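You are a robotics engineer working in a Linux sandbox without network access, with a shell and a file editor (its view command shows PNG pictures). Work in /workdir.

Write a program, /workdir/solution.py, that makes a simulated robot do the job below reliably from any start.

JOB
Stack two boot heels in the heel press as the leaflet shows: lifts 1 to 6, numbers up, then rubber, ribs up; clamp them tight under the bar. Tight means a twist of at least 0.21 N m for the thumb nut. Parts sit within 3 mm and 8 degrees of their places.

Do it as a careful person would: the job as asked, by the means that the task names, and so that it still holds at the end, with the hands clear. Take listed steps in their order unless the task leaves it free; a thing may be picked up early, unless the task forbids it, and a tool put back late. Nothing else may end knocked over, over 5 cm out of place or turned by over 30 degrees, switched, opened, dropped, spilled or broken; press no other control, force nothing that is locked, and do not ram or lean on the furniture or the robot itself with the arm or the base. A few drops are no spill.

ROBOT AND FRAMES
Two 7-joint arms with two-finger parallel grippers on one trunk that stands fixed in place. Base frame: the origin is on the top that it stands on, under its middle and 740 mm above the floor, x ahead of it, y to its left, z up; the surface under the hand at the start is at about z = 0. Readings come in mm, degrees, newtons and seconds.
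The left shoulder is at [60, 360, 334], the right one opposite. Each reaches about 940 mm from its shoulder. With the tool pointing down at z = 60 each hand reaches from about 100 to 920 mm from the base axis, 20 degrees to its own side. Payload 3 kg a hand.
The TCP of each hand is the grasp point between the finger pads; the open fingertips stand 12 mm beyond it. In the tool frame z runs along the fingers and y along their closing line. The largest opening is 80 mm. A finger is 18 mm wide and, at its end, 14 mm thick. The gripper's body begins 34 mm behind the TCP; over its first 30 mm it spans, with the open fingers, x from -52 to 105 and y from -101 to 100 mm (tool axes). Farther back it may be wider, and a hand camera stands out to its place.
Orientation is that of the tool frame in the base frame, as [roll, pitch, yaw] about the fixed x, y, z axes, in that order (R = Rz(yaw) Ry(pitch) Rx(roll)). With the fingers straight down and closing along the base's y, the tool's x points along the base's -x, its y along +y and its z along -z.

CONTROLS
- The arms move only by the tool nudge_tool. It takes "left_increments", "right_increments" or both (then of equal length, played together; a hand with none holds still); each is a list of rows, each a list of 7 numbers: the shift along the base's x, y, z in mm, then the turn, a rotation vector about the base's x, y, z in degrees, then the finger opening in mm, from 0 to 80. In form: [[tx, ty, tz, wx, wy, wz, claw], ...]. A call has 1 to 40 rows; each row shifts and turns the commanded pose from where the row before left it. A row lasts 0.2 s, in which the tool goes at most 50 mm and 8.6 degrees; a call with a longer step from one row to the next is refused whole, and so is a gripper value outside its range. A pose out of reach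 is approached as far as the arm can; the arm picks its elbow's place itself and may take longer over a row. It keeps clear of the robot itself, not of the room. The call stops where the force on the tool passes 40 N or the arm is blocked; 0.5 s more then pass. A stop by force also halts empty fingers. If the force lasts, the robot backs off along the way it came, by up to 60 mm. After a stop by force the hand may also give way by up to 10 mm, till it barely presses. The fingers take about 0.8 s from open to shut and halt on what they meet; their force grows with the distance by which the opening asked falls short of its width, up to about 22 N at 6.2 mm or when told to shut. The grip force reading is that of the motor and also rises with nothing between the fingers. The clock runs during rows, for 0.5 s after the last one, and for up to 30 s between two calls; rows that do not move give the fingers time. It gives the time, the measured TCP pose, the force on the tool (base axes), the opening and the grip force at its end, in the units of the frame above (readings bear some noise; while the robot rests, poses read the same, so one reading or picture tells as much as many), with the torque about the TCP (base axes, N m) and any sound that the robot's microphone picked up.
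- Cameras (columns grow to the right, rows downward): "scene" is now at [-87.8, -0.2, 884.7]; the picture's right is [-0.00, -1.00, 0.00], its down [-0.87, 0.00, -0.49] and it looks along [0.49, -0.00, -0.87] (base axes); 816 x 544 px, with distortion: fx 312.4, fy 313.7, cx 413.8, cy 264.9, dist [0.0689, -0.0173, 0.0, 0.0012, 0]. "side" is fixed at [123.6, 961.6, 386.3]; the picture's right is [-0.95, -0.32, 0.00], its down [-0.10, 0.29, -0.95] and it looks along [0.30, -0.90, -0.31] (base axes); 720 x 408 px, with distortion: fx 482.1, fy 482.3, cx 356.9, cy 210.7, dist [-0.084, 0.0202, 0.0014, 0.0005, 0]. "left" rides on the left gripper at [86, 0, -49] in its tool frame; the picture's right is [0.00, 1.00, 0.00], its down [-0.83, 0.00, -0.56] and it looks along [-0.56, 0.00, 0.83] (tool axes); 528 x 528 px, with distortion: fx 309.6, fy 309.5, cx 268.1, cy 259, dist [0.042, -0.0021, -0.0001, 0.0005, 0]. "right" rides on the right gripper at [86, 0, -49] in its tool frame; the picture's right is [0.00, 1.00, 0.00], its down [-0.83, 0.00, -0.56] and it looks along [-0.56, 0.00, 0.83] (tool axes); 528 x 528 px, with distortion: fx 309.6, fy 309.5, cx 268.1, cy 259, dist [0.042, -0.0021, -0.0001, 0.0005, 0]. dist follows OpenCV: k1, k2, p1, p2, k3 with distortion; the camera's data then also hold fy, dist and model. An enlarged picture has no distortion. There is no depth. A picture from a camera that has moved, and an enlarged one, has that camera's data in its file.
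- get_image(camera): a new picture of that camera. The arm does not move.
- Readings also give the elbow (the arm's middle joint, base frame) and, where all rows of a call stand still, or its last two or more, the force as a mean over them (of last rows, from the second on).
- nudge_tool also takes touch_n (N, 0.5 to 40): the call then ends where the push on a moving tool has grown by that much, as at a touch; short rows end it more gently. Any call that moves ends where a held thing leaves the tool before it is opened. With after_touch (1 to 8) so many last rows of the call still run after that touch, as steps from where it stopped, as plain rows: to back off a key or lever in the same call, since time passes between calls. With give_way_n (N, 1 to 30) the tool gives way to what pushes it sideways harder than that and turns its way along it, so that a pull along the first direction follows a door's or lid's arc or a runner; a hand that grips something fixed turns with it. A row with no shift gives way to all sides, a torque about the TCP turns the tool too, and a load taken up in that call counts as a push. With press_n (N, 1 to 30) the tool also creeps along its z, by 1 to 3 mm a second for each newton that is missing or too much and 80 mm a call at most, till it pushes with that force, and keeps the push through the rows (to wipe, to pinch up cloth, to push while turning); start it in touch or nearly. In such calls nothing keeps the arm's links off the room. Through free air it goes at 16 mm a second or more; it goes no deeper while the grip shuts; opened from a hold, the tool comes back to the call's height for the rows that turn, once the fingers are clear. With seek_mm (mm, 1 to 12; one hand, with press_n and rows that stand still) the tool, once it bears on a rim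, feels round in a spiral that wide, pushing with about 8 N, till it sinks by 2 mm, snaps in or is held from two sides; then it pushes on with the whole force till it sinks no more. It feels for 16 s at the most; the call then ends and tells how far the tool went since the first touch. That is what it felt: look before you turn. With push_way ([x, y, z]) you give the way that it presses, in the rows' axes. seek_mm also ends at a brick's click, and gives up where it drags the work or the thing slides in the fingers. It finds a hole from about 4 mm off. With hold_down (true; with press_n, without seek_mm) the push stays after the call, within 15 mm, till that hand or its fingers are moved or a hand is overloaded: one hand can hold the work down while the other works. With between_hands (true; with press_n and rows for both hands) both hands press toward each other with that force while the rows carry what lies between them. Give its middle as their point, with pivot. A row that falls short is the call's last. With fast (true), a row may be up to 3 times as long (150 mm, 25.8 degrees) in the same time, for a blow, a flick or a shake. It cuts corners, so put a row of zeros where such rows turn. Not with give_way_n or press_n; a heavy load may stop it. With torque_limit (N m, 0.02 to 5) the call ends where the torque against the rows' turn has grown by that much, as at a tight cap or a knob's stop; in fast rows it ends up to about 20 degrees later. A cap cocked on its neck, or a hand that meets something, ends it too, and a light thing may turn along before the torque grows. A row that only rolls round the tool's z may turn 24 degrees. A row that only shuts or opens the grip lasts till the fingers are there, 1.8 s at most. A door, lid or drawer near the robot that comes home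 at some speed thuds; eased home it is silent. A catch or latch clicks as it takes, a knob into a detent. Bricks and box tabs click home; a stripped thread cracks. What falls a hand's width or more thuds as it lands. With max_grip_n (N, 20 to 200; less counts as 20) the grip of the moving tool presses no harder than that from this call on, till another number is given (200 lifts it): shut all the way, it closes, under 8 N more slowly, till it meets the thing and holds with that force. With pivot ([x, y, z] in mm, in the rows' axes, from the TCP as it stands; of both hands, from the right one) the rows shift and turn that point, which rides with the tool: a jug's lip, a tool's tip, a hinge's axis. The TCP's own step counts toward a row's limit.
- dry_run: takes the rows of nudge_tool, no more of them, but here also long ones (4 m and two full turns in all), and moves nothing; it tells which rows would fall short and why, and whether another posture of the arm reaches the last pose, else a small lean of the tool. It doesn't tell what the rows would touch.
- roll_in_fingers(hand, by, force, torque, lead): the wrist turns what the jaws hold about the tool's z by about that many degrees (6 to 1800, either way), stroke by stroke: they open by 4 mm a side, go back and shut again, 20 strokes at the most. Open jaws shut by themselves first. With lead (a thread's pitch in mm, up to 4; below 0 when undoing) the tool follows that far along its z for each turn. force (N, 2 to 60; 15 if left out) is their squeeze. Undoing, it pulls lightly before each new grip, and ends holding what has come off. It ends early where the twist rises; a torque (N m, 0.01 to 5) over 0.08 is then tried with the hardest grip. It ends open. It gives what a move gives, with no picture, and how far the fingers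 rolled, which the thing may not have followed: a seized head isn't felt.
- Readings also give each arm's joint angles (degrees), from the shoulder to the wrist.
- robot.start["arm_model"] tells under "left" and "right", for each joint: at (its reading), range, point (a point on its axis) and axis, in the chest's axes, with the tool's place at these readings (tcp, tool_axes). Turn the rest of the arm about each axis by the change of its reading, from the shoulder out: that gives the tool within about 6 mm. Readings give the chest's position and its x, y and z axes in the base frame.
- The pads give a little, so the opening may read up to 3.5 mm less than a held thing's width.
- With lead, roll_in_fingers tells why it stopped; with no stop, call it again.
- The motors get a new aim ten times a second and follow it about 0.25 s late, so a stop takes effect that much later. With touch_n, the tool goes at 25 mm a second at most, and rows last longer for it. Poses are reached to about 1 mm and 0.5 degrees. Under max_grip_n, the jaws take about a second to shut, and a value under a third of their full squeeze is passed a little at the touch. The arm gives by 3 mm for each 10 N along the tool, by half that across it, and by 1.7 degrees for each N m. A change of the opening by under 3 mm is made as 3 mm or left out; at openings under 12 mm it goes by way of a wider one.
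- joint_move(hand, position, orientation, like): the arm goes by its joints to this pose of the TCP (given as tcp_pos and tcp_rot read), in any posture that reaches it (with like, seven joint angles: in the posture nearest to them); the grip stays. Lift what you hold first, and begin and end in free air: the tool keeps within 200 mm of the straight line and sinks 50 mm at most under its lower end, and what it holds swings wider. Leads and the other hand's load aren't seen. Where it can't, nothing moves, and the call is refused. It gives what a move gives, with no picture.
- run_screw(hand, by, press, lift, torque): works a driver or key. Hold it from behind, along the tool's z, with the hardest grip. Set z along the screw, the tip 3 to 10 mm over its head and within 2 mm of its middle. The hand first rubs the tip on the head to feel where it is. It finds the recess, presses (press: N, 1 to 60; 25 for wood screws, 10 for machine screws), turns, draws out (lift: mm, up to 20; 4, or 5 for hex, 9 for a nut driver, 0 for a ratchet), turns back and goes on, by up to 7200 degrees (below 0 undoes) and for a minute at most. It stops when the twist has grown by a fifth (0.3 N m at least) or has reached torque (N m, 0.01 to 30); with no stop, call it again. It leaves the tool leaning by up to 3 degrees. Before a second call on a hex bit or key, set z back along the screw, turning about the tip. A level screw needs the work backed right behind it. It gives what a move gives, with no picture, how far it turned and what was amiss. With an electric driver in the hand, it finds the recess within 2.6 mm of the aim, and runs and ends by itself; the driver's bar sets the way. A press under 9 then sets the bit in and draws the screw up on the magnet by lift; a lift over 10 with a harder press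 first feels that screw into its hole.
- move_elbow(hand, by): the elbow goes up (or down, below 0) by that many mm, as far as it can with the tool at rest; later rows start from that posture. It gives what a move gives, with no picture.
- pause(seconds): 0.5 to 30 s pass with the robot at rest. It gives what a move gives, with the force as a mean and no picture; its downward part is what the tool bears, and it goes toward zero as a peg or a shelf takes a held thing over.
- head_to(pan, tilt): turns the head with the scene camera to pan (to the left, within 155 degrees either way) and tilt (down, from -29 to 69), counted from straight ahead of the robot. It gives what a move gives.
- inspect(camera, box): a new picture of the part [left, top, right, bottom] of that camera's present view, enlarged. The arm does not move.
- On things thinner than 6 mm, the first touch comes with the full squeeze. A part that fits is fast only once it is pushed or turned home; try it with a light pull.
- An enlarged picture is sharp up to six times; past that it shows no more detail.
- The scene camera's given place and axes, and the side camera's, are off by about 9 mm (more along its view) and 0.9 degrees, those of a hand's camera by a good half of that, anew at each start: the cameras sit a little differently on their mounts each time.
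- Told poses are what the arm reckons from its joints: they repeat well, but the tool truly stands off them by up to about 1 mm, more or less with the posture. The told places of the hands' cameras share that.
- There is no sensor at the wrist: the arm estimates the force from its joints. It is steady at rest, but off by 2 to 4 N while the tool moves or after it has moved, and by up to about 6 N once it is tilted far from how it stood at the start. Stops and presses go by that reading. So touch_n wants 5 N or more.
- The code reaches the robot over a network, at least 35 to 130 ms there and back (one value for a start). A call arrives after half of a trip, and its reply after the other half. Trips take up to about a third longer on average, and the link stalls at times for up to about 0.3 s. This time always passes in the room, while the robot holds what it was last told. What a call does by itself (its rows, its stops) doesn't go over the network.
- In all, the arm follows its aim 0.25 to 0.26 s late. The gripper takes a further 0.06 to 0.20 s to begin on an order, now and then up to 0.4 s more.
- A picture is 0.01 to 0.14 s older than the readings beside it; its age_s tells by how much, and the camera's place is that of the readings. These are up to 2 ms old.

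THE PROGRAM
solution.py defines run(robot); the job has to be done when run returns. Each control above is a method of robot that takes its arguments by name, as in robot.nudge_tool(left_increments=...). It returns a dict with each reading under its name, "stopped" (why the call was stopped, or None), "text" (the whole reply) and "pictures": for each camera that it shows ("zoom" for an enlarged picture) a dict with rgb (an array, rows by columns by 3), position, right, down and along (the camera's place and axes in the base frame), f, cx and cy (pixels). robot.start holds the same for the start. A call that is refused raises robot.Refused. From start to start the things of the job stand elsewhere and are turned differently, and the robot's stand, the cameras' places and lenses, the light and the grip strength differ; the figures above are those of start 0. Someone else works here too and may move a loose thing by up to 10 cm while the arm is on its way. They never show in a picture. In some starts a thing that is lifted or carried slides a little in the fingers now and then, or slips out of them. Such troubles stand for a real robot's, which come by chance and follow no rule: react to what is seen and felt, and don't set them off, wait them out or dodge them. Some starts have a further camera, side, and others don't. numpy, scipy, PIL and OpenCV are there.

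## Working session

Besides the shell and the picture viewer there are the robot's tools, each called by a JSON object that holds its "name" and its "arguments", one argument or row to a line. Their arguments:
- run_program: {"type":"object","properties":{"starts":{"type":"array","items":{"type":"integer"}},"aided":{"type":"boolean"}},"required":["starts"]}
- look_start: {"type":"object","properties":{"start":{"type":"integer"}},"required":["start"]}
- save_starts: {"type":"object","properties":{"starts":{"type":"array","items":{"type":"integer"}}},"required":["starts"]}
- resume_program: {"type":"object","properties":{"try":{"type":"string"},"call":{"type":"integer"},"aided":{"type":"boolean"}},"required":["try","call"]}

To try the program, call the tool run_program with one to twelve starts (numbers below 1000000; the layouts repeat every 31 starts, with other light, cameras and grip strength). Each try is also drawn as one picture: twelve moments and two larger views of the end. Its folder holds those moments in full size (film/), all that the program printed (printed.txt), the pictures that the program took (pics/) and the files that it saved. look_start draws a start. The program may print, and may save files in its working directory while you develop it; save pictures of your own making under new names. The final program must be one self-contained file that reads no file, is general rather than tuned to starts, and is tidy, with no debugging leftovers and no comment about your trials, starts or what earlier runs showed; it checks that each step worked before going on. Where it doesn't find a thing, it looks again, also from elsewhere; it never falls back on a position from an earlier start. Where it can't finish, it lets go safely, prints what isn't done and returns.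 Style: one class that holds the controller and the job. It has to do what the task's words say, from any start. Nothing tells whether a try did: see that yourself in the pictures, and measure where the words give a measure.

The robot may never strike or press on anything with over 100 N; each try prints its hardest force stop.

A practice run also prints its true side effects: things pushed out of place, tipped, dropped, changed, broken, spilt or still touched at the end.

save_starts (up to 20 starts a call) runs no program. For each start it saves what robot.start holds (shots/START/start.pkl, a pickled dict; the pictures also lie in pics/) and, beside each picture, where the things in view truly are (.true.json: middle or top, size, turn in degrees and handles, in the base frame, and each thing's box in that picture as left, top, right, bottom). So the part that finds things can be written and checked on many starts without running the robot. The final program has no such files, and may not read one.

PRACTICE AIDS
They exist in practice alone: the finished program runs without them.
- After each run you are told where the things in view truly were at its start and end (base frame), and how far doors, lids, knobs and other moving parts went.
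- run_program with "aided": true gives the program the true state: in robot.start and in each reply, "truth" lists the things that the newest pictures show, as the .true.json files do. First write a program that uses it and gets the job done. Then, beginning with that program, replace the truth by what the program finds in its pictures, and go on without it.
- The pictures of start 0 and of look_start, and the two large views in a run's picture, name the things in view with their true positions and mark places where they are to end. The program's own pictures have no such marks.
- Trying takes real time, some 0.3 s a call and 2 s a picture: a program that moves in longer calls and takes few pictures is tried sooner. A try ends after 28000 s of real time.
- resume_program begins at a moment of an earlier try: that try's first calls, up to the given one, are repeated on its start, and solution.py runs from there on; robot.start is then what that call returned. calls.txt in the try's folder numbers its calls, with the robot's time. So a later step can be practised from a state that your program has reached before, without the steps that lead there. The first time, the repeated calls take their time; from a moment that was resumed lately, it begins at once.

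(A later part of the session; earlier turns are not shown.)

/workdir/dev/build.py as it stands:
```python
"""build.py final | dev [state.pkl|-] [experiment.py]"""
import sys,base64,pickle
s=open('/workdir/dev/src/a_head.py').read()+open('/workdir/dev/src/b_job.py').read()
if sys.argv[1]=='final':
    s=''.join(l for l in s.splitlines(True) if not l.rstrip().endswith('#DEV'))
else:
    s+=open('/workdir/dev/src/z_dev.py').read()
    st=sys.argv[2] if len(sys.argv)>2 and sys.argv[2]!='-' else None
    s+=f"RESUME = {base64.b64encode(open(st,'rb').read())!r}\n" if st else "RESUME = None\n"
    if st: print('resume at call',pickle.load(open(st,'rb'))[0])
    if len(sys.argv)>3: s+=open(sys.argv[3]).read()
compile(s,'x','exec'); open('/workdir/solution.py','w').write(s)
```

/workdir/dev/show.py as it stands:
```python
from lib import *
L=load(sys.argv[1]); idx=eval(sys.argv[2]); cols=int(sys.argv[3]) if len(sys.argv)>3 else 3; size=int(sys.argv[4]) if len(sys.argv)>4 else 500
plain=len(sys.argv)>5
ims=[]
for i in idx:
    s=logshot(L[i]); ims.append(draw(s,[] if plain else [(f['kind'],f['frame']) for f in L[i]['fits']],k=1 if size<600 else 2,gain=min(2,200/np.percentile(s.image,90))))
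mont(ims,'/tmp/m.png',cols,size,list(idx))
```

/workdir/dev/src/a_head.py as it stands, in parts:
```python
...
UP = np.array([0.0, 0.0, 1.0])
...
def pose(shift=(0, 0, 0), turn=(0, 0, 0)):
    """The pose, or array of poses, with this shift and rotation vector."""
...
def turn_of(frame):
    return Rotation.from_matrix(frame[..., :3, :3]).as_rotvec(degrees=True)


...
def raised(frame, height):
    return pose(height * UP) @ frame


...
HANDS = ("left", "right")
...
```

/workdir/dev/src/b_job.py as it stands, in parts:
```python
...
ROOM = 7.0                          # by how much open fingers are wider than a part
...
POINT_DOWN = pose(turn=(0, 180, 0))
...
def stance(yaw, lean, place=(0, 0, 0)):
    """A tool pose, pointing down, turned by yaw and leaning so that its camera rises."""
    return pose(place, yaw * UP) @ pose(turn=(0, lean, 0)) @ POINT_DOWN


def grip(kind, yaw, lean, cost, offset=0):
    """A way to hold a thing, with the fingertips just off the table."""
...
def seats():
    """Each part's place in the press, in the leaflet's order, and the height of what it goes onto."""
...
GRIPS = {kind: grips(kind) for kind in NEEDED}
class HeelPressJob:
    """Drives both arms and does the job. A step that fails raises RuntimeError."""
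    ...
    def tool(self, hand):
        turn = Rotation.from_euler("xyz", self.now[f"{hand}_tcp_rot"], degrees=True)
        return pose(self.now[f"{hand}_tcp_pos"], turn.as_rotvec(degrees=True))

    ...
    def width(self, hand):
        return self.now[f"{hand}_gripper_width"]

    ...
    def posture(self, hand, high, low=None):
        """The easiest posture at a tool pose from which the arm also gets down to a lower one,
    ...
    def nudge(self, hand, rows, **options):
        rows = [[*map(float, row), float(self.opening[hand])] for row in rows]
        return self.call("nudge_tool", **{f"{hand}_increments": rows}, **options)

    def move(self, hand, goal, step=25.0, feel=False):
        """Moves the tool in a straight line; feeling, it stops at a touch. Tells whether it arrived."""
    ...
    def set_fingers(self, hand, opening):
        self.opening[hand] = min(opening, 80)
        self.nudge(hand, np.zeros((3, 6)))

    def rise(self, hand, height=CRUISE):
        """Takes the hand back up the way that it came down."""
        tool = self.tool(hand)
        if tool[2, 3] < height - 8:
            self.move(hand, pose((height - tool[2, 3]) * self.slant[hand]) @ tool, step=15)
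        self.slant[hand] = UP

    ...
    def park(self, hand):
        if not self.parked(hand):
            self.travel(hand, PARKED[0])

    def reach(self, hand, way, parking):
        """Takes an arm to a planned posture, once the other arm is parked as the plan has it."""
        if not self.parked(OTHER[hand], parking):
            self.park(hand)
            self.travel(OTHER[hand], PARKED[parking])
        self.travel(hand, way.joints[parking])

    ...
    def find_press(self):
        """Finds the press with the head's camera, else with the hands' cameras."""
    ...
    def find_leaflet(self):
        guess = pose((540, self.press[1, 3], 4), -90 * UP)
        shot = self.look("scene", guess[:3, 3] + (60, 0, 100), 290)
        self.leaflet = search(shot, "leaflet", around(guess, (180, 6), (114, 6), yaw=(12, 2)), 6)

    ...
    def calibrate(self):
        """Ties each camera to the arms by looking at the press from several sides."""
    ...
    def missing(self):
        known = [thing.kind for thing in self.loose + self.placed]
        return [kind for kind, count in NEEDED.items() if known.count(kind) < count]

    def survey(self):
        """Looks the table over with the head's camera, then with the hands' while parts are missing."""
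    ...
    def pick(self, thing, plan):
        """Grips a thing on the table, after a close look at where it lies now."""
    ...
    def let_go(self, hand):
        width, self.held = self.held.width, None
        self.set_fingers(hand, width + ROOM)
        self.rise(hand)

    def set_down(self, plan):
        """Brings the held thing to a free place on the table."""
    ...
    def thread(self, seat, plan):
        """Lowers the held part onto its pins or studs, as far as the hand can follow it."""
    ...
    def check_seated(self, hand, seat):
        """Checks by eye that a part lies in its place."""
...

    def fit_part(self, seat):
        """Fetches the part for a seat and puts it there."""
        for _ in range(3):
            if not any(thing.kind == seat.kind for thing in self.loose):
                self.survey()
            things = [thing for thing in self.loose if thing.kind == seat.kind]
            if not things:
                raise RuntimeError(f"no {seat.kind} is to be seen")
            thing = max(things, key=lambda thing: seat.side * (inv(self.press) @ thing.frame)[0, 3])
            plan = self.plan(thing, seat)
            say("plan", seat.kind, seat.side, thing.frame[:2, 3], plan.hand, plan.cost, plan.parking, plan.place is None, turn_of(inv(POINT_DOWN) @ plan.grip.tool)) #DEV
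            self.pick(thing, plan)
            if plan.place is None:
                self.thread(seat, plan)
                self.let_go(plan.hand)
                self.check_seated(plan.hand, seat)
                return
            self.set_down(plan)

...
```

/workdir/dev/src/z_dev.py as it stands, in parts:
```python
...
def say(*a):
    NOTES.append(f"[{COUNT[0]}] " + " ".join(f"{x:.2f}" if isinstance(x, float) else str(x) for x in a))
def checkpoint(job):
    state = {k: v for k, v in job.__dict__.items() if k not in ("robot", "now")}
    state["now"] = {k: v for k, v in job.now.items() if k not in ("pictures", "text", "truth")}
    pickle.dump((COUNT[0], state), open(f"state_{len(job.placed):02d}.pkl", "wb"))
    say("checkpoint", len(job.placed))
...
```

View /tmp/m.png

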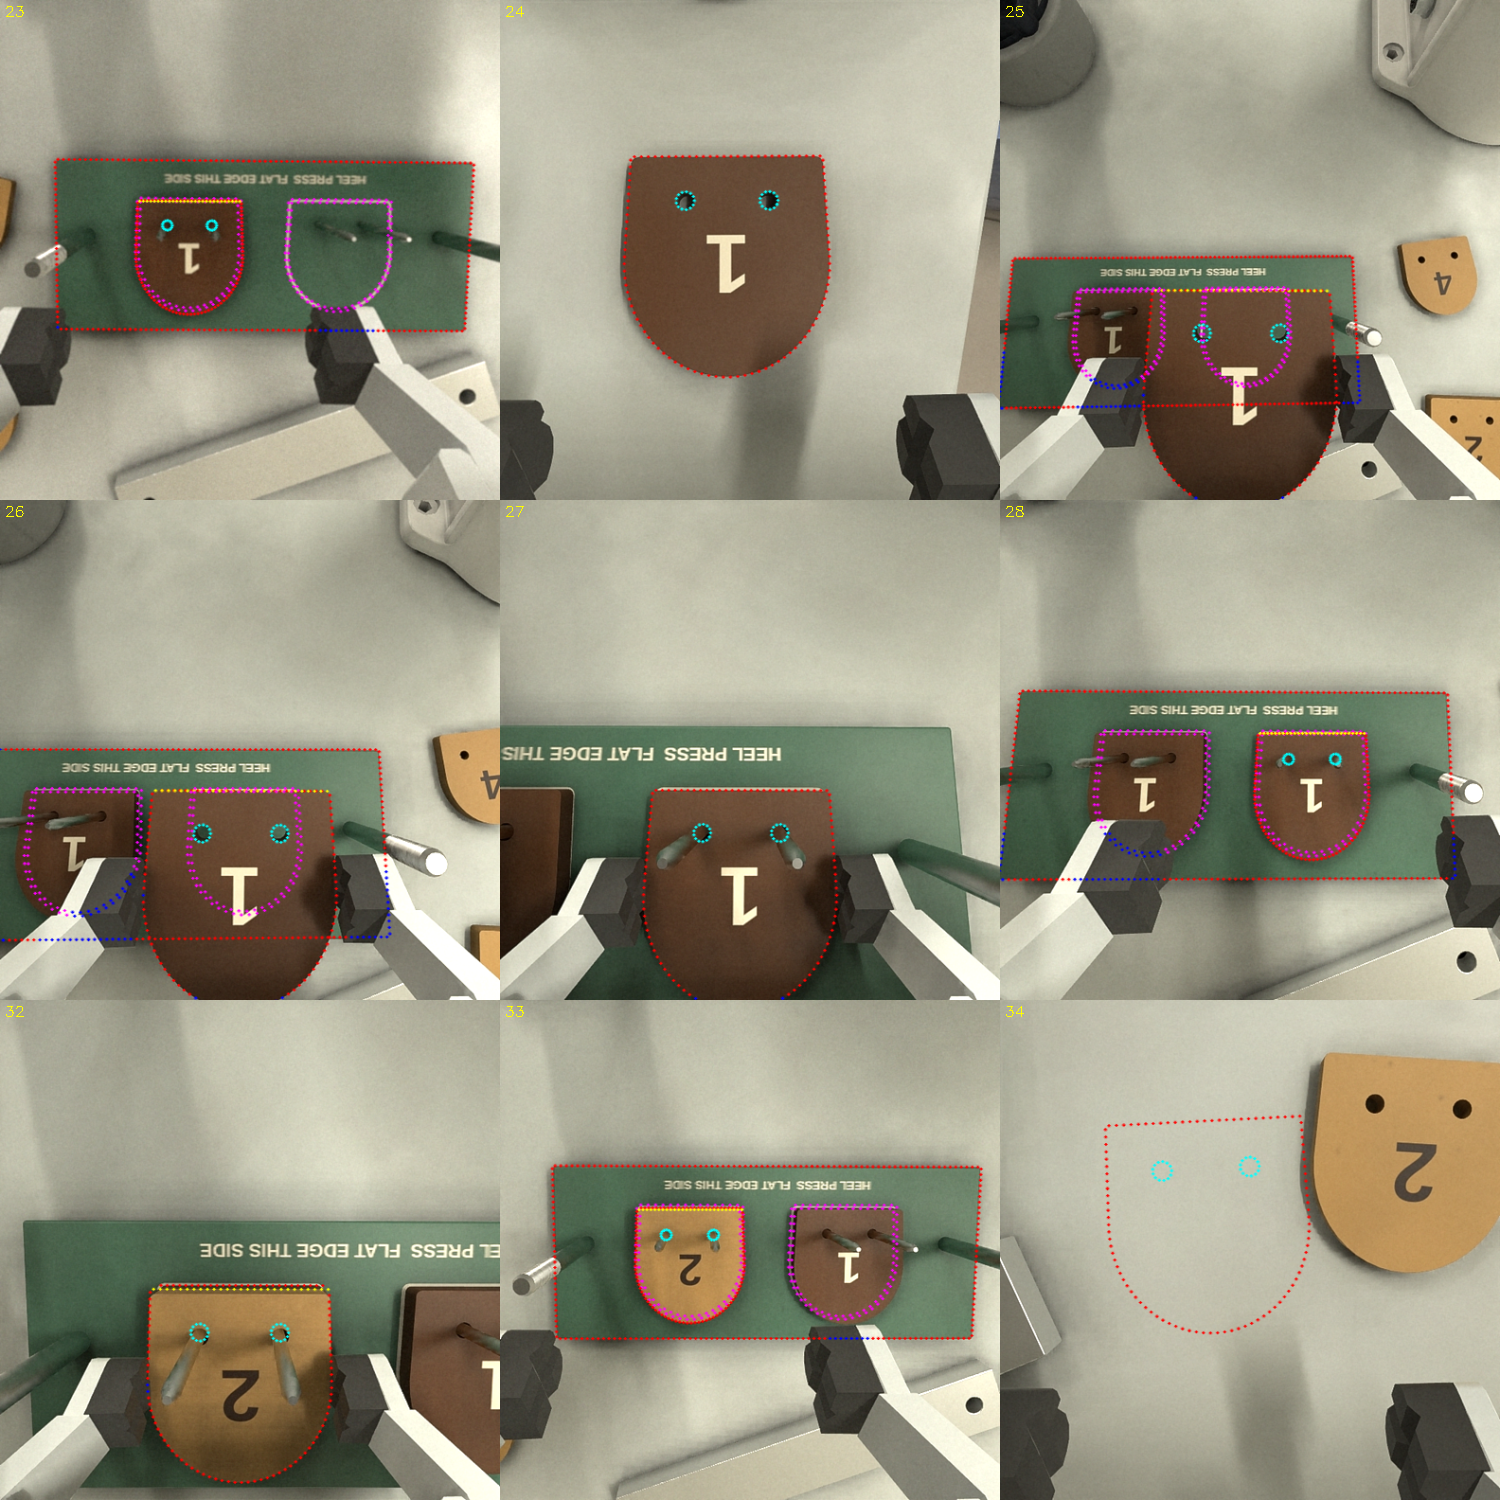

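```bash
cd /workdir/dev; python3 - <<'EOF'
s=open('src/b_job.py').read()
a=s.index('    def fit_part(')
s=s[:a]+'''    def advance(self, seat):
        """Fetches the part for a seat and puts it there, or at least where it is easier to take."""
        if seat.kind in self.missing():
            self.survey()
        things = [thing for thing in self.loose if thing.kind == seat.kind]
        if not things:
            raise RuntimeError(f"no {seat.kind} is to be seen")
        thing = max(things, key=lambda thing: seat.side * (inv(self.press) @ thing.frame)[0, 3])
        plan = self.plan(thing, seat)
        say("plan", seat.kind, seat.side, thing.frame[:2, 3], plan.hand, plan.cost, plan.parking, "direct" if plan.place is None else plan.place[:2, 3], turn_of(inv(POINT_DOWN) @ plan.grip.tool).round()) #DEV
        self.pick(thing, plan)
        if plan.place is None:
            self.thread(seat, plan)
            self.let_go(plan.hand)
            self.check_seated(plan.hand, seat)
        else:
            self.set_down(plan)

    def recover(self):
        for hand in HANDS:
            if not self.held and self.opening[hand] == 0:
                self.set_fingers(hand, self.width(hand) + ROOM)
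            self.rise(hand)
        if self.held:
            raise RuntimeError("still holding")
        self.survey()

    def fill(self, seat):
        """Works at a seat until its part is in it."""
        for _ in range(8):
            try:
                self.advance(seat)
            except RuntimeError as trouble:
                print(f"Trying again: {trouble}.")
                say("TROUBLE", trouble) #DEV
                self.recover()
            if self.placed and self.placed[-1] is seat:
                return
        raise RuntimeError(f"the {seat.kind} could not be fitted")

    def prepare(self):
        for hand in HANDS:
            self.move(hand, raised(self.tool(hand), max(0, 390 - self.tool(hand)[2, 3])))
        for hand in HANDS:
            self.park(hand)
        self.find_press()
        self.find_leaflet()
        self.calibrate()
        self.find_leaflet()
        self.survey()

    def run(self):
        if self.leaflet is None: #DEV
          self.prepare() #DEV
        for seat in list(seats())[len(self.placed):]:
            checkpoint(self) #DEV
            if seat.kind == "nut":
                break
            self.fill(seat)


def run(robot):
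    HeelPressJob(robot).run()
'''
open('src/b_job.py','w').write(s)
EOF
python3 build.py dev
cat > brief.sh <<'EOF'
# key lines of a run's notes
for d in /workdir/runs/$1*; do echo "== $d"; grep -E "plan |TROUBLE|REFUSED|seated|thread " $d/notes.txt | cut -c1-${2:-150}; done
EOF
```

```text
(no output)
```

{"name": "run_program", "arguments": {
  "starts": [0]
}}

```text
start 0: the program ran to its end; ended at 322 s after 189 calls; force stops 0; side effects: heel lift3b is still touched; picture: runs/012_start0/film.png
truly, at the start (base frame, mm): heel press middle [232.0, 97.0, 44.0], turned -98.0 degrees; heel lift middle [211.0, 397.0, 4.0], turned -77.0 degrees; heel lift middle [426.0, -219.0, 4.0], turned -65.0 degrees; heel lift middle [197.0, -75.0, 4.0], turned -110.0 degrees; heel lift middle [335.0, 277.0, 4.0], turned -100.0 degrees; heel lift middle [238.0, -172.0, 4.0], turned -104.0 degrees; heel lift middle [428.0, 360.0, 4.0], turned -75.0 degrees; heel lift middle [315.0, -86.0, 4.0], turned -101.0 degrees; heel lift middle [223.0, 281.0, 4.0], turned -90.0 degrees; heel lift middle [461.0, -7.0, 4.0], turned -114.0 degrees; heel lift middle [318.0, 409.0, 4.0], turned -97.0 degrees; heel lift middle [465.0, 262.0, 4.0], turned -106.0 degrees; heel lift middle [413.0, -136.0, 4.0], turned -79.0 degrees; rubber top piece middle [444.0, 185.0, 3.0], turned -88.0 degrees; rubber top piece middle [314.0, -169.0, 3.0], turned -101.0 degrees; clamp bar middle [356.0, 109.0, 6.0], turned -78.0 degrees
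truly, at the end (base frame, mm): heel press middle [233.0, 97.0, 44.0], turned -98.0 degrees; heel lift middle [244.0, 139.0, 18.0], turned -98.0 degrees; heel lift middle [233.0, 56.0, 18.0], turned -98.0 degrees; heel lift middle [231.0, 56.0, 25.0], turned -98.0 degrees; heel lift middle [242.0, 139.0, 25.0], turned -97.0 degrees; heel lift middle [229.0, 56.0, 32.0], turned -98.0 degrees; heel lift middle [240.0, 140.0, 122.0], turned -97.0 degrees; heel lift middle [315.0, -86.0, 4.0], turned -101.0 degrees; heel lift middle [223.0, 281.0, 4.0], turned -90.0 degrees; heel lift middle [461.0, -7.0, 4.0], turned -114.0 degrees; heel lift middle [318.0, 409.0, 4.0], turned -97.0 degrees; heel lift middle [465.0, 262.0, 4.0], turned -106.0 degrees; heel lift middle [413.0, -136.0, 4.0], turned -79.0 degrees; rubber top piece middle [444.0, 185.0, 3.0], turned -88.0 degrees; rubber top piece middle [314.0, -169.0, 3.0], turned -101.0 degrees; clamp bar middle [356.0, 109.0, 6.0], turned -78.0 degrees
Trying again: the lift 3 does not go on.
Traceback (most recent call last):
  File "solution.py", line 1102, in fill
    self.advance(seat)
    ~~~~~~~~~~~~^^^^^^
  File "solution.py", line 1083, in advance
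    self.thread(seat, plan)
    ~~~~~~~~~~~^^^^^^^^^^^^
  File "solution.py", line 1059, in thread
    raise RuntimeError(f"the {seat.kind} does not go on")
RuntimeError: the lift 3 does not go on

During handling of the above exception, another exception occurred:

Traceback (most recent call last):
  File "solution.py", line 1187, in run
    (EXPERIMENT or HeelPressJob.run)(job)
    ~~~~~~~~~~~~~~~~~~~~~~~~~~~~~~~~^^^^^
  File "solution.py", line 1129, in run
    self.fill(seat)
    ~~~~~~~~~^^^^^^
  File "solution.py", line 1106, in fill
    self.recover()
    ~~~~~~~~~~~~^^
  File "solution.py", line 1095, in recover
    raise RuntimeError("still holding")
RuntimeError: still holding

calls 189 pictures 58 real 284
```

```bash
cd /workdir/dev; bash brief.sh 012; tail -42 ../runs/012_start0/notes.txt | cut -c1-170; python3 show.py 012 "[51,52,53,55,56,57]" 3 500
```

```text
== /workdir/runs/012_start0
[42] plan lift 1 1 [ 427.22 -216.99] right 1.60 0 direct [ 24.  24. -88.]
[59] thread [-0.06 -0.58  0.49] [ 1.76  0.35 -0.01] 0.00
[62] seated lift 1 [-0.51  0.62 -0.13] [ 1.2  -0.35 -0.1 ] 0.96
[62] plan lift 1 -1 [208.1 397.8] left 7.64 0 direct [ 33.  33. -86.]
[82] thread [ 0.46 -0.05  1.07] [0.52 0.52 0.19] 0.00
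[85] seated lift 1 [0.09 0.4  0.26] [-0.01  0.5   0.33] 0.99
[85] plan lift 2 1 [197.49 -75.63] left 1.67 0 direct [ 24.  24. -88.]
[101] thread [ 0.39 -0.15 29.68] [0.27 0.45 0.15] 0.00
[107] thread [ 0.63 -0.44 -0.13] [1.95 0.07 0.15] 0.00
[110] seated lift 2 [-0.24  0.25  0.33] [-0.57  0.15  0.05] 1.00
[110] plan lift 2 -1 [332.96 277.91] left 1.98 0 direct [ 24.  24. -88.]
[126] thread [ 0.51 -0.85  1.29] [2.13 0.96 0.32] 0.00
[129] seated lift 2 [ 0.19 -0.13  1.16] [-0.82  0.06  0.41] 0.99
[129] plan lift 3 1 [ 239.82 -172.14] left 1.97 0 direct [ 24.  24. -88.]
[145] thread [-0.12 -2.54  2.17] [ 6.25 -1.79  0.82] 0.00
[151] thread [ 0.23 -1.81  1.94] [ 4.52 -0.64  0.28] 0.00
[157] thread [ 0.36 -0.61 -0.67] [0.72 0.14 0.27] 0.00
[160] seated lift 3 [-0.53  0.18  2.25] [0.93 0.31 0.29] 0.97
[160] plan lift 3 -1 [425.67 362.05] left 2.03 0 direct [ 24.  24. -88.]
[176] thread [ 0.64 -2.09  2.1 ] [ 4.58 -0.19  0.33] 0.00
[182] thread [-0.08 -2.06  2.31] [4.82 0.6  0.04] 0.00
[188] thread [ 0.41 -1.88  1.96] [3.97 0.58 0.08] 0.00
[188] TROUBLE the lift 3 does not go on
[160]   fit#49 press at [232.6  97.6   0.4] d [ 0.3  0.  -0.6  0.   0.  -0.1] seen 0.46 match 0.92 holes 0.00
[160]   fit#49 lift 3 at [229.6  56.2  30.7] d [-0.5  0.2  2.3  0.9  0.3  0.3] seen 1.00 match 0.97 holes 0.62
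[160] seated lift 3 [-0.53  0.18  2.25] [0.93 0.31 0.29] 0.97
[160] checkpoint 5
[160] plan lift 3 -1 [425.67 362.05] left 2.03 0 direct [ 24.  24. -88.]
[161]     joint l t276 [490.8 380.8 133.2] q [ -3  15  -2 128   7  66   6] [ 0. -0. -0. -0.  0. -0. -0.] F [-2.1 -2.  -1.9] w 59.40 
[162]     nudge l t278 [449.9 369.1  61. ] q [ -2  20  -1 136   8  53   6]  F [-2.4  0.6  0.8] w 59.40 
[163]   fit#50 lift 3 at [428.  358.9  -0. ] d [-0.3 -0.6 -0.  -0.   0.   1.7] seen 1.00 match 0.98 holes 1.00
[164]     nudge l t280 [439.9 361.8  36.7] q [ -2  23   0 138   9  49   6]  F [-1.7  1.6 -1.5] w 59.40 
[165]     nudge l t282 [427.8 358.9  16. ] q [ -2  25   0 139  10  46   5]  F [-1.  -0.6 -0.2] w 59.40 
[166]     nudge l t284 [427.9 358.9  16.2] q [ -2  25   0 139  10  46   5]  F [-1.3 -0.4 -0.2] w 51.50 
[167]     nudge l t287 [493.8 377.6 135.4] q [ -3  15  -2 128   7  66   7]  F [0.5 1.3 0. ] w 51.50 
[168]     joint l t289 [239.  139.  134.7] q [ 44  -8  -1 160  21  55  19] [-2.  0.  2. -0.  0.  0. -0.] F [-2.4 -1.6 -2.8] w 51.50 
[169]     nudge l t290 [239.3 139.  134.5] q [ 44  -8  -1 160  21  55  19]  F [-2.1 -1.6 -2.7] w 51.50 
[170]   fit#51 lift 3 at [239.6 138.6 118.2] d [ 0.3  0.3 -0.1  0.3  0.1 -0. ] seen 1.00 match 0.91 holes 0.92
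[170]   fit#51 press at [233.5  97.4  -0.8] d [ 0.2  0.9 -1.2  0.   0.   0.1] seen 0.37 match 0.91 holes 0.00
[171]     nudge l t291 [240.6 140.   90.5] q [ 44   1  -1 160  24  47  15]  F [-2.7 -0.6 -2.1] w 51.50 
[172]   fit#52 lift 3 at [240.8 139.6  74.4] d [-0.1 -0.1  0.2  0.   0.1 -0.1] seen 1.00 match 0.93 holes 0.88
[172]   fit#52 press at [233.3  97.5  -1.1] d [-0.1 -0.2 -0.4 -0.   0.   0. ] seen 0.25 match 0.92 holes 0.00
[173]     nudge l t293 [240.5 139.3  84.2] q [ 44   3  -1 159  25  46  14]  F [-1.5 -0.7 -1.5] w 51.50 
[174]     nudge l t294 [239.9 139.   78.8] q [ 44   4   0 159  26  45  14]  F [-0.7 -0.4 -1.9] w 51.50 
[175]     nudge l t300 [240.3 138.9  44. ] q [ 44  11   1 158  29  39  10]  F [-2.6 -1.2  0.6] w 51.50 stopped in row 25 (left hand): the force on the tool changed by as 
[176]   fit#53 lift 3 at [238.2 138.6  29. ] d [ 0.2 -2.3  1.1  4.5 -0.3  0.3] seen 0.98 match 0.89 holes 0.15
[176] thread [ 0.64 -2.09  2.1 ] [ 4.58 -0.19  0.33] 0.00
[177]     nudge l t301 [243.9 139.7  88.9] q [ 42   4  -1 156  24  52  13]  F [-3.1 -0.1 -2. ] w 51.50 
[178]   fit#54 lift 3 at [242.9 139.3  72.7] d [ 0.   2.3 -1.4 -3.4  0.4 -0.2] seen 0.99 match 0.93 holes 0.92
[178]   fit#54 press at [233.6  97.3  -1. ] d [ 0.2  0.4  0.1  0.  -0.   0. ] seen 0.25 match 0.91 holes 0.00
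[179]     nudge l t303 [240.5 138.6  84.1] q [ 43   3   0 159  25  47  14]  F [-0.9 -0.3 -3.1] w 51.50 
[180]     nudge l t304 [240.2 139.5  79.3] q [ 43   4   0 159  26  46  14]  F [-0.4  0.7 -1. ] w 51.50 
[181]     nudge l t310 [241.  139.1  44.5] q [ 43  12   1 157  29  41  10]  F [-0.5 -0.8 -0.7] w 51.50 
[182]   fit#55 lift 3 at [238.7 139.1  29.3] d [-0.3 -2.3  1.   4.9  0.5  0.4] seen 1.00 match 0.90 holes 0.31
[182] thread [-0.08 -2.06  2.31] [4.82 0.6  0.04] 0.00
[183]     nudge l t311 [244.1 139.3  89. ] q [ 41   5   0 156  25  53  12]  F [-0.8  0.3 -2.1] w 51.50 
[184]   fit#56 lift 3 at [242.7 138.8  72.8] d [ 0.1  2.2 -1.3 -3.6 -0.5 -0.3] seen 1.00 match 0.93 holes 0.88
[184]   fit#56 press at [233.5  97.7  -1.1] d [-0.4 -0.2 -0.1 -0.   0.   0. ] seen 0.26 match 0.90 holes 0.00
[185]     nudge l t313 [240.9 139.4  83.7] q [ 42   4   0 158  25  48  13]  F [-0.7 -2.9 -1.3] w 51.50 
[186]     nudge l t314 [240.8 139.2  79.1] q [ 42   5   1 158  26  48  13]  F [-0.4 -1.5 -0.7] w 51.50 
[187]     nudge l t320 [240.8 139.   44. ] q [ 42  12   2 156  28  42  10]  F [-1.9 -0.8  1.9] w 51.50 
[188]   fit#57 lift 3 at [238.6 139.   28.9] d [-0.1 -1.8  1.1  3.9  0.3  0.1] seen 1.00 match 0.86 holes 0.12
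[188] thread [ 0.41 -1.88  1.96] [3.97 0.58 0.08] 0.00
[188] TROUBLE the lift 3 does not go on
[189]     nudge l t322 [240.8 139.8 134.4] q [ 41  -6   1 158  22  57  18]  F [-0.1  0.3 -2.6] w 51.50 
```

View /tmp/m.png

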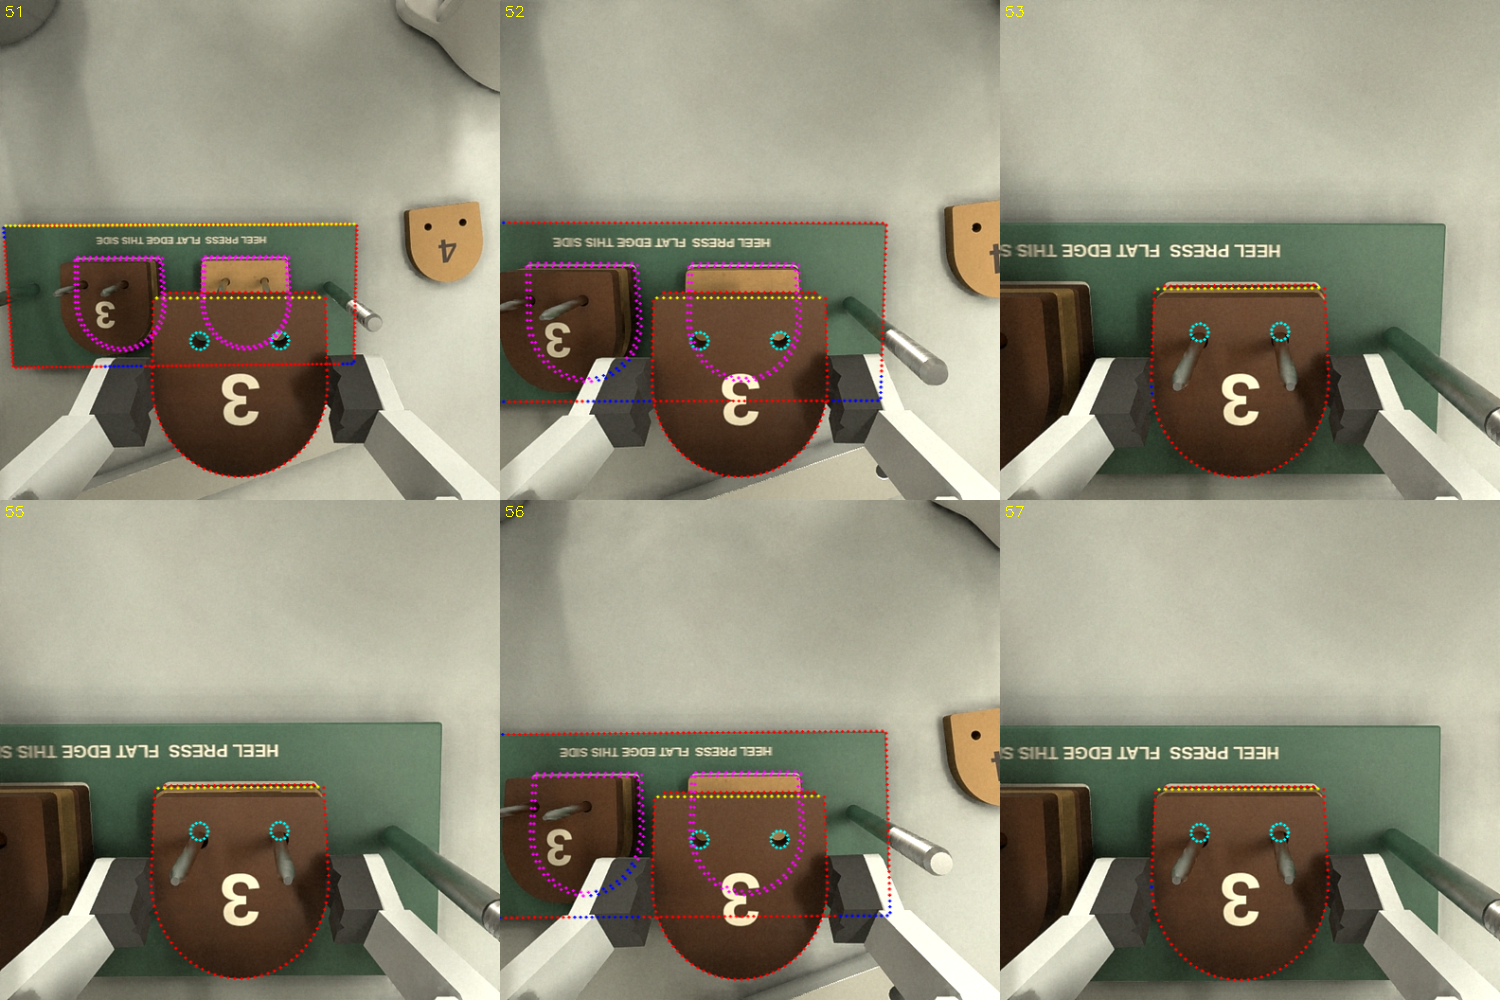

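```bash
cd /workdir/dev; grep -E "^\[(9[5-9]|10[0-7])\]" ../runs/012_start0/notes.txt | cut -c1-270; grep -c . ../runs/012_start0/calls.txt; sed -n 99,101p ../runs/012_start0/calls.txt | cut -c1-400
```

```text
[95]   fit#30 lift 2 at [230.5  55.4 115.6] d [ 0.4 -0.4  0.   0.4  0.2 -0. ] seen 1.00 match 0.96 holes 1.00
[95]   fit#30 press at [232.2  97.3   0.2] d [ 0.7 -1.2  0.9  0.   0.   0.1] seen 0.46 match 0.92 holes 0.00
[96]     nudge l t171 [231.3  56.2  92.1] q [ 58   8  -5 150  30  49  20]  F [-1.4 -0.2 -2.2] w 54.00 
[97]   fit#31 lift 2 at [230.3  55.9  75.3] d [ 0.1 -0.1 -0.1 -0.1 -0.1  0. ] seen 1.00 match 0.95 holes 1.00
[97]   fit#31 press at [232.1  97.6   0.7] d [-0.3 -0.2  0.5  0.   0.   0. ] seen 0.26 match 0.91 holes 0.00
[98]     nudge l t173 [232.4  55.1  86.5] q [ 58   9  -5 149  30  48  20]  F [-0.5  0.  -1.2] w 54.00 
[99]     nudge l t174 [230.7  56.3  81.9] q [ 58  10  -5 150  31  48  20]  F [-1.   0.9 -1.3] w 54.00 
[100]     nudge l t177 [230.7  55.4  68.2] q [ 62  12  -8 149  33  46  18]  F [ 0.5 -1.6 -3.4] w 54.00 stopped in row 11 (left hand): the force on the tool changed by as much as was asked; the commanded pose now lies on the row's line, as far along as the tool got
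[101]   fit#32 lift 2 at [230.2  55.1  51.4] d [0.  0.3 0.  0.1 0.  0.1] seen 1.00 match 0.95 holes 1.00
[101] thread [ 0.39 -0.15 29.68] [0.27 0.45 0.15] 0.00
[102]     nudge l t178 [230.9  56.4  92.3] q [ 62   8  -9 150  30  49  20]  F [-1.   0.7 -0.8] w 54.00 
[103]   fit#33 lift 2 at [230.1  56.3  75.6] d [-0.3 -0.2  0.   1.5  0.   0.1] seen 1.00 match 0.95 holes 1.00
[103]   fit#33 press at [232.2  98.    0.9] d [-0.3  0.   0.1  0.   0.  -0. ] seen 0.26 match 0.96 holes 0.00
[104]     nudge l t180 [231.3  56.7  87.2] q [ 61   9  -9 149  32  50  19]  F [-0.8 -0.4 -2. ] w 54.00 
[105]     nudge l t181 [232.4  55.3  81.7] q [ 61  11  -8 148  32  50  19]  F [-0.4 -0.3 -0.6] w 54.00 
[106]     nudge l t188 [232.   55.1  37.6] q [ 60  18  -6 146  36  45  14]  F [-0.2 -0.8 -0.6] w 54.00 
[107]   fit#34 lift 2 at [229.9  55.3  21.8] d [-0.1 -0.9  0.9  1.9 -0.1  0.1] seen 1.00 match 0.93 holes 0.35
[107] thread [ 0.63 -0.44 -0.13] [1.95 0.07 0.15] 0.00
189
99 174.1 s nudge_tool
100 176.9 s nudge_tool
101 177.0 s inspect
```

```bash
cd /workdir/dev; cat > e1.py <<'EOF'
def EXPERIMENT(job):
    for hand in HANDS: job.move(hand, raised(job.tool(hand), 100))
    job.park("right")
    hand="left"; T=stance(0,0,(231,55,135))@inv(POINT_DOWN)@pose(turn=-98*UP)@GRIPS["lift 1"][0].tool@inv(pose(GRIPS["lift 1"][0].tool[:3,3]))
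    T[:3,3]=(231,55,200)
    way=job.posture(hand,T); job.reach(hand,way,0)
    cmd=T.copy()
    def go(d,n=1,z=2,**k):
        nonlocal cmd
        d=np.array(d,float); r=job.nudge(hand,[np.r_[d/n,0,0,0]]*n+[np.zeros(6)]*z,**k); cmd=pose(d)@cmd
        t=job.tool(hand); print(d,n,z,"err",(t[:3,3]-cmd[:3,3]).round(1),turn_of(t@inv(cmd)).round(1),np.round(r[hand+"_joint angles"])[[0,2]],r[hand+"_contact_force"],(r["stopped"] or "")[:20])
    t=job.tool(hand); print("joint",(t[:3,3]-cmd[:3,3]).round(1))
    go((0,0,0));go((0,0,0));go((0,0,0),1,10)
    for rep in range(2):
        go((0,0,-40),2); go((0,0,0)); go((0,0,-6),2); go((0,0,-5),1); go((0,0,0),1,5)
        for i in range(4): go((0,0,-6),4,0,touch_n=6)
        go((1,0,0));go((1,0,0));go((-1,0,0));go((-1,0,0));go((0,.5,0));go((0,.5,0));go((0,-1,0))
        go((0,0,75),4)
EOF
python3 build.py dev - e1.py
```

```text
(no output)
```

{"name": "run_program", "arguments": {
  "starts": [0]
}}

```text
start 0: the program ran to its end; ended at 63 s after 43 calls; force stops 0; side effects: none; picture: runs/013_start0/film.png
truly, at the start (base frame, mm): heel press middle [232.0, 97.0, 44.0], turned -98.0 degrees; heel lift middle [211.0, 397.0, 4.0], turned -77.0 degrees; heel lift middle [426.0, -219.0, 4.0], turned -65.0 degrees; heel lift middle [197.0, -75.0, 4.0], turned -110.0 degrees; heel lift middle [335.0, 277.0, 4.0], turned -100.0 degrees; heel lift middle [238.0, -172.0, 4.0], turned -104.0 degrees; heel lift middle [428.0, 360.0, 4.0], turned -75.0 degrees; heel lift middle [315.0, -86.0, 4.0], turned -101.0 degrees; heel lift middle [223.0, 281.0, 4.0], turned -90.0 degrees; heel lift middle [461.0, -7.0, 4.0], turned -114.0 degrees; heel lift middle [318.0, 409.0, 4.0], turned -97.0 degrees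; heel lift middle [465.0, 262.0, 4.0], turned -106.0 degrees; heel lift middle [413.0, -136.0, 4.0], turned -79.0 degrees; rubber top piece middle [444.0, 185.0, 3.0], turned -88.0 degrees; rubber top piece middle [314.0, -169.0, 3.0], turned -101.0 degrees; clamp bar middle [356.0, 109.0, 6.0], turned -78.0 degrees
truly, at the end (base frame, mm): heel press middle [232.0, 97.0, 44.0], turned -98.0 degrees; heel lift middle [211.0, 397.0, 4.0], turned -77.0 degrees; heel lift middle [426.0, -219.0, 4.0], turned -65.0 degrees; heel lift middle [197.0, -75.0, 4.0], turned -110.0 degrees; heel lift middle [335.0, 277.0, 4.0], turned -100.0 degrees; heel lift middle [238.0, -172.0, 4.0], turned -104.0 degrees; heel lift middle [428.0, 360.0, 4.0], turned -75.0 degrees; heel lift middle [315.0, -86.0, 4.0], turned -101.0 degrees; heel lift middle [223.0, 281.0, 4.0], turned -90.0 degrees; heel lift middle [461.0, -7.0, 4.0], turned -114.0 degrees; heel lift middle [318.0, 409.0, 4.0], turned -97.0 degrees; heel lift middle [465.0, 262.0, 4.0], turned -106.0 degrees; heel lift middle [413.0, -136.0, 4.0], turned -79.0 degrees; rubber top piece middle [444.0, 185.0, 3.0], turned -88.0 degrees; rubber top piece middle [314.0, -169.0, 3.0], turned -101.0 degrees; clamp bar middle [356.0, 109.0, 6.0], turned -78.0 degrees
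0.1  0.   0.1] [56. -0.] [-2.6, -0.4, -1.7] 
[ 0.  0. -6.] 4 0 err [ 0.3 -0.3  0.2] [-0.1  0.   0.1] [56. -0.] [-0.7, 1.2, -0.9] 
[ 0.  0. -6.] 4 0 err [ 0.3 -0.1 -0.3] [-0.1  0.   0.1] [56.  0.] [-1.4, 1.8, -2.2] 
[ 0.  0. -6.] 4 0 err [ 0.4 -0.3 -0.3] [-0.1  0.   0.2] [56.  0.] [-0.1, 1.8, -2.3] 
[ 0.  0. -6.] 4 0 err [ 0.3 -0.1  0.2] [-0.1  0.   0.1] [56.  0.] [-2.9, 0.2, 0.6] 
[1. 0. 0.] 1 2 err [ 0.2 -0.3  0.1] [-0.1  0.   0.1] [56.  0.] [-1.0, -0.8, 0.6] 
[1. 0. 0.] 1 2 err [ 0.2 -0.2  0. ] [-0.1  0.   0.1] [56.  0.] [-0.7, -1.0, -0.4] 
[-1.  0.  0.] 1 2 err [ 0.2 -0.1  0.2] [-0.1  0.   0.1] [56.  0.] [-1.2, -0.1, -1.2] 
[-1.  0.  0.] 1 2 err [ 0.1 -0.1 -0.1] [-0.1  0.   0.1] [56.  0.] [-2.0, -0.5, -1.4] 
[0.  0.5 0. ] 1 2 err [ 0.  -0.1 -0.1] [-0.1  0.   0.1] [56.  0.] [-1.8, 0.4, -1.6] 
[0.  0.5 0. ] 1 2 err [ 0.1 -0.6 -0.1] [-0.1  0.   0.1] [56.  0.] [-1.6, 0.1, -1.6] 
[ 0. -1.  0.] 1 2 err [ 0.1  0.4 -0.1] [-0.1  0.   0.1] [56.  0.] [-1.6, 0.4, -1.7] 
[ 0.  0. 75.] 4 2 err [-0.2  0.5  0.3] [-0.1  0.   0.2] [54.  1.] [-1.0, 3.1, -1.2] 
[  0.   0. -40.] 2 2 err [0.1 0.1 0.1] [-0.1  0.   0.1] [54.  1.] [-0.6, 0.9, -0.3] 
[0. 0. 0.] 1 2 err [0.1 0.1 0.2] [-0.1  0.   0.1] [54.  1.] [-0.2, 0.9, -0.3] 
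[ 0.  0. -6.] 2 2 err [0.1 0.4 0.5] [-0.1  0.   0.1] [54.  1.] [-0.8, 0.1, -1.6] 
[ 0.  0. -5.] 1 2 err [0.1 0.3 0.5] [-0.1  0.   0.1] [54.  1.] [0.1, 1.0, -0.9] 
[0. 0. 0.] 1 5 err [0.2 0.3 0.5] [-0.1  0.   0.1] [54.  1.] [0.3, 0.8, -1.1] 
[ 0.  0. -6.] 4 0 err [ 0.   0.4 -0.4] [-0.1  0.   0.1] [55.  1.] [-1.9, 0.4, 0.3] 
[ 0.  0. -6.] 4 0 err [0.2 0.3 0.3] [-0.1  0.   0.1] [55.  1.] [-0.5, 1.2, 0.3] 
[ 0.  0. -6.] 4 0 err [-0.3 -0.1  0.2] [-0.1  0.   0.1] [55.  1.] [-1.7, 0.6, -1.1] 
[ 0.  0. -6.] 4 0 err [ 0.  -0.1  0. ] [-0.1  0.   0.1] [55.  1.] [-0.3, -0.5, -1.3] 
[1. 0. 0.] 1 2 err [0.  0.1 0.3] [-0.1  0.   0.1] [55.  1.] [1.2, 0.1, -0.1] 
[1. 0. 0.] 1 2 err [0.1 0.  0. ] [-0.1  0.   0.1] [54.  1.] [0.3, 0.9, -0.6] 
[-1.  0.  0.] 1 2 err [-0.1  0.   0. ] [-0.1  0.   0.1] [55.  1.] [-0.4, 0.0, -0.4] 
[-1.  0.  0.] 1 2 err [-0.1  0.1  0.1] [-0.1  0.   0.1] [55.  2.] [-0.2, -0.3, -0.4] 
[0.  0.5 0. ] 1 2 err [-0.1 -0.4  0.1] [-0.1  0.   0.1] [55.  2.] [-0.2, -0.5, -0.3] 
[0.  0.5 0. ] 1 2 err [0.2 0.1 0.2] [-0.1  0.   0.1] [55.  1.] [-0.9, -0.1, 1.2] 
[ 0. -1.  0.] 1 2 err [0.1 0.1 0.2] [-0.1  0.   0.1] [55.  2.] [-1.4, 0.2, 0.4] 
[ 0.  0. 75.] 4 2 err [-0.2  0.5  0.2] [-0.1  0.   0.1] [53.  2.] [0.3, -1.1, -0.8] 
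placed 0
calls 43 pictures 0 real 44
```

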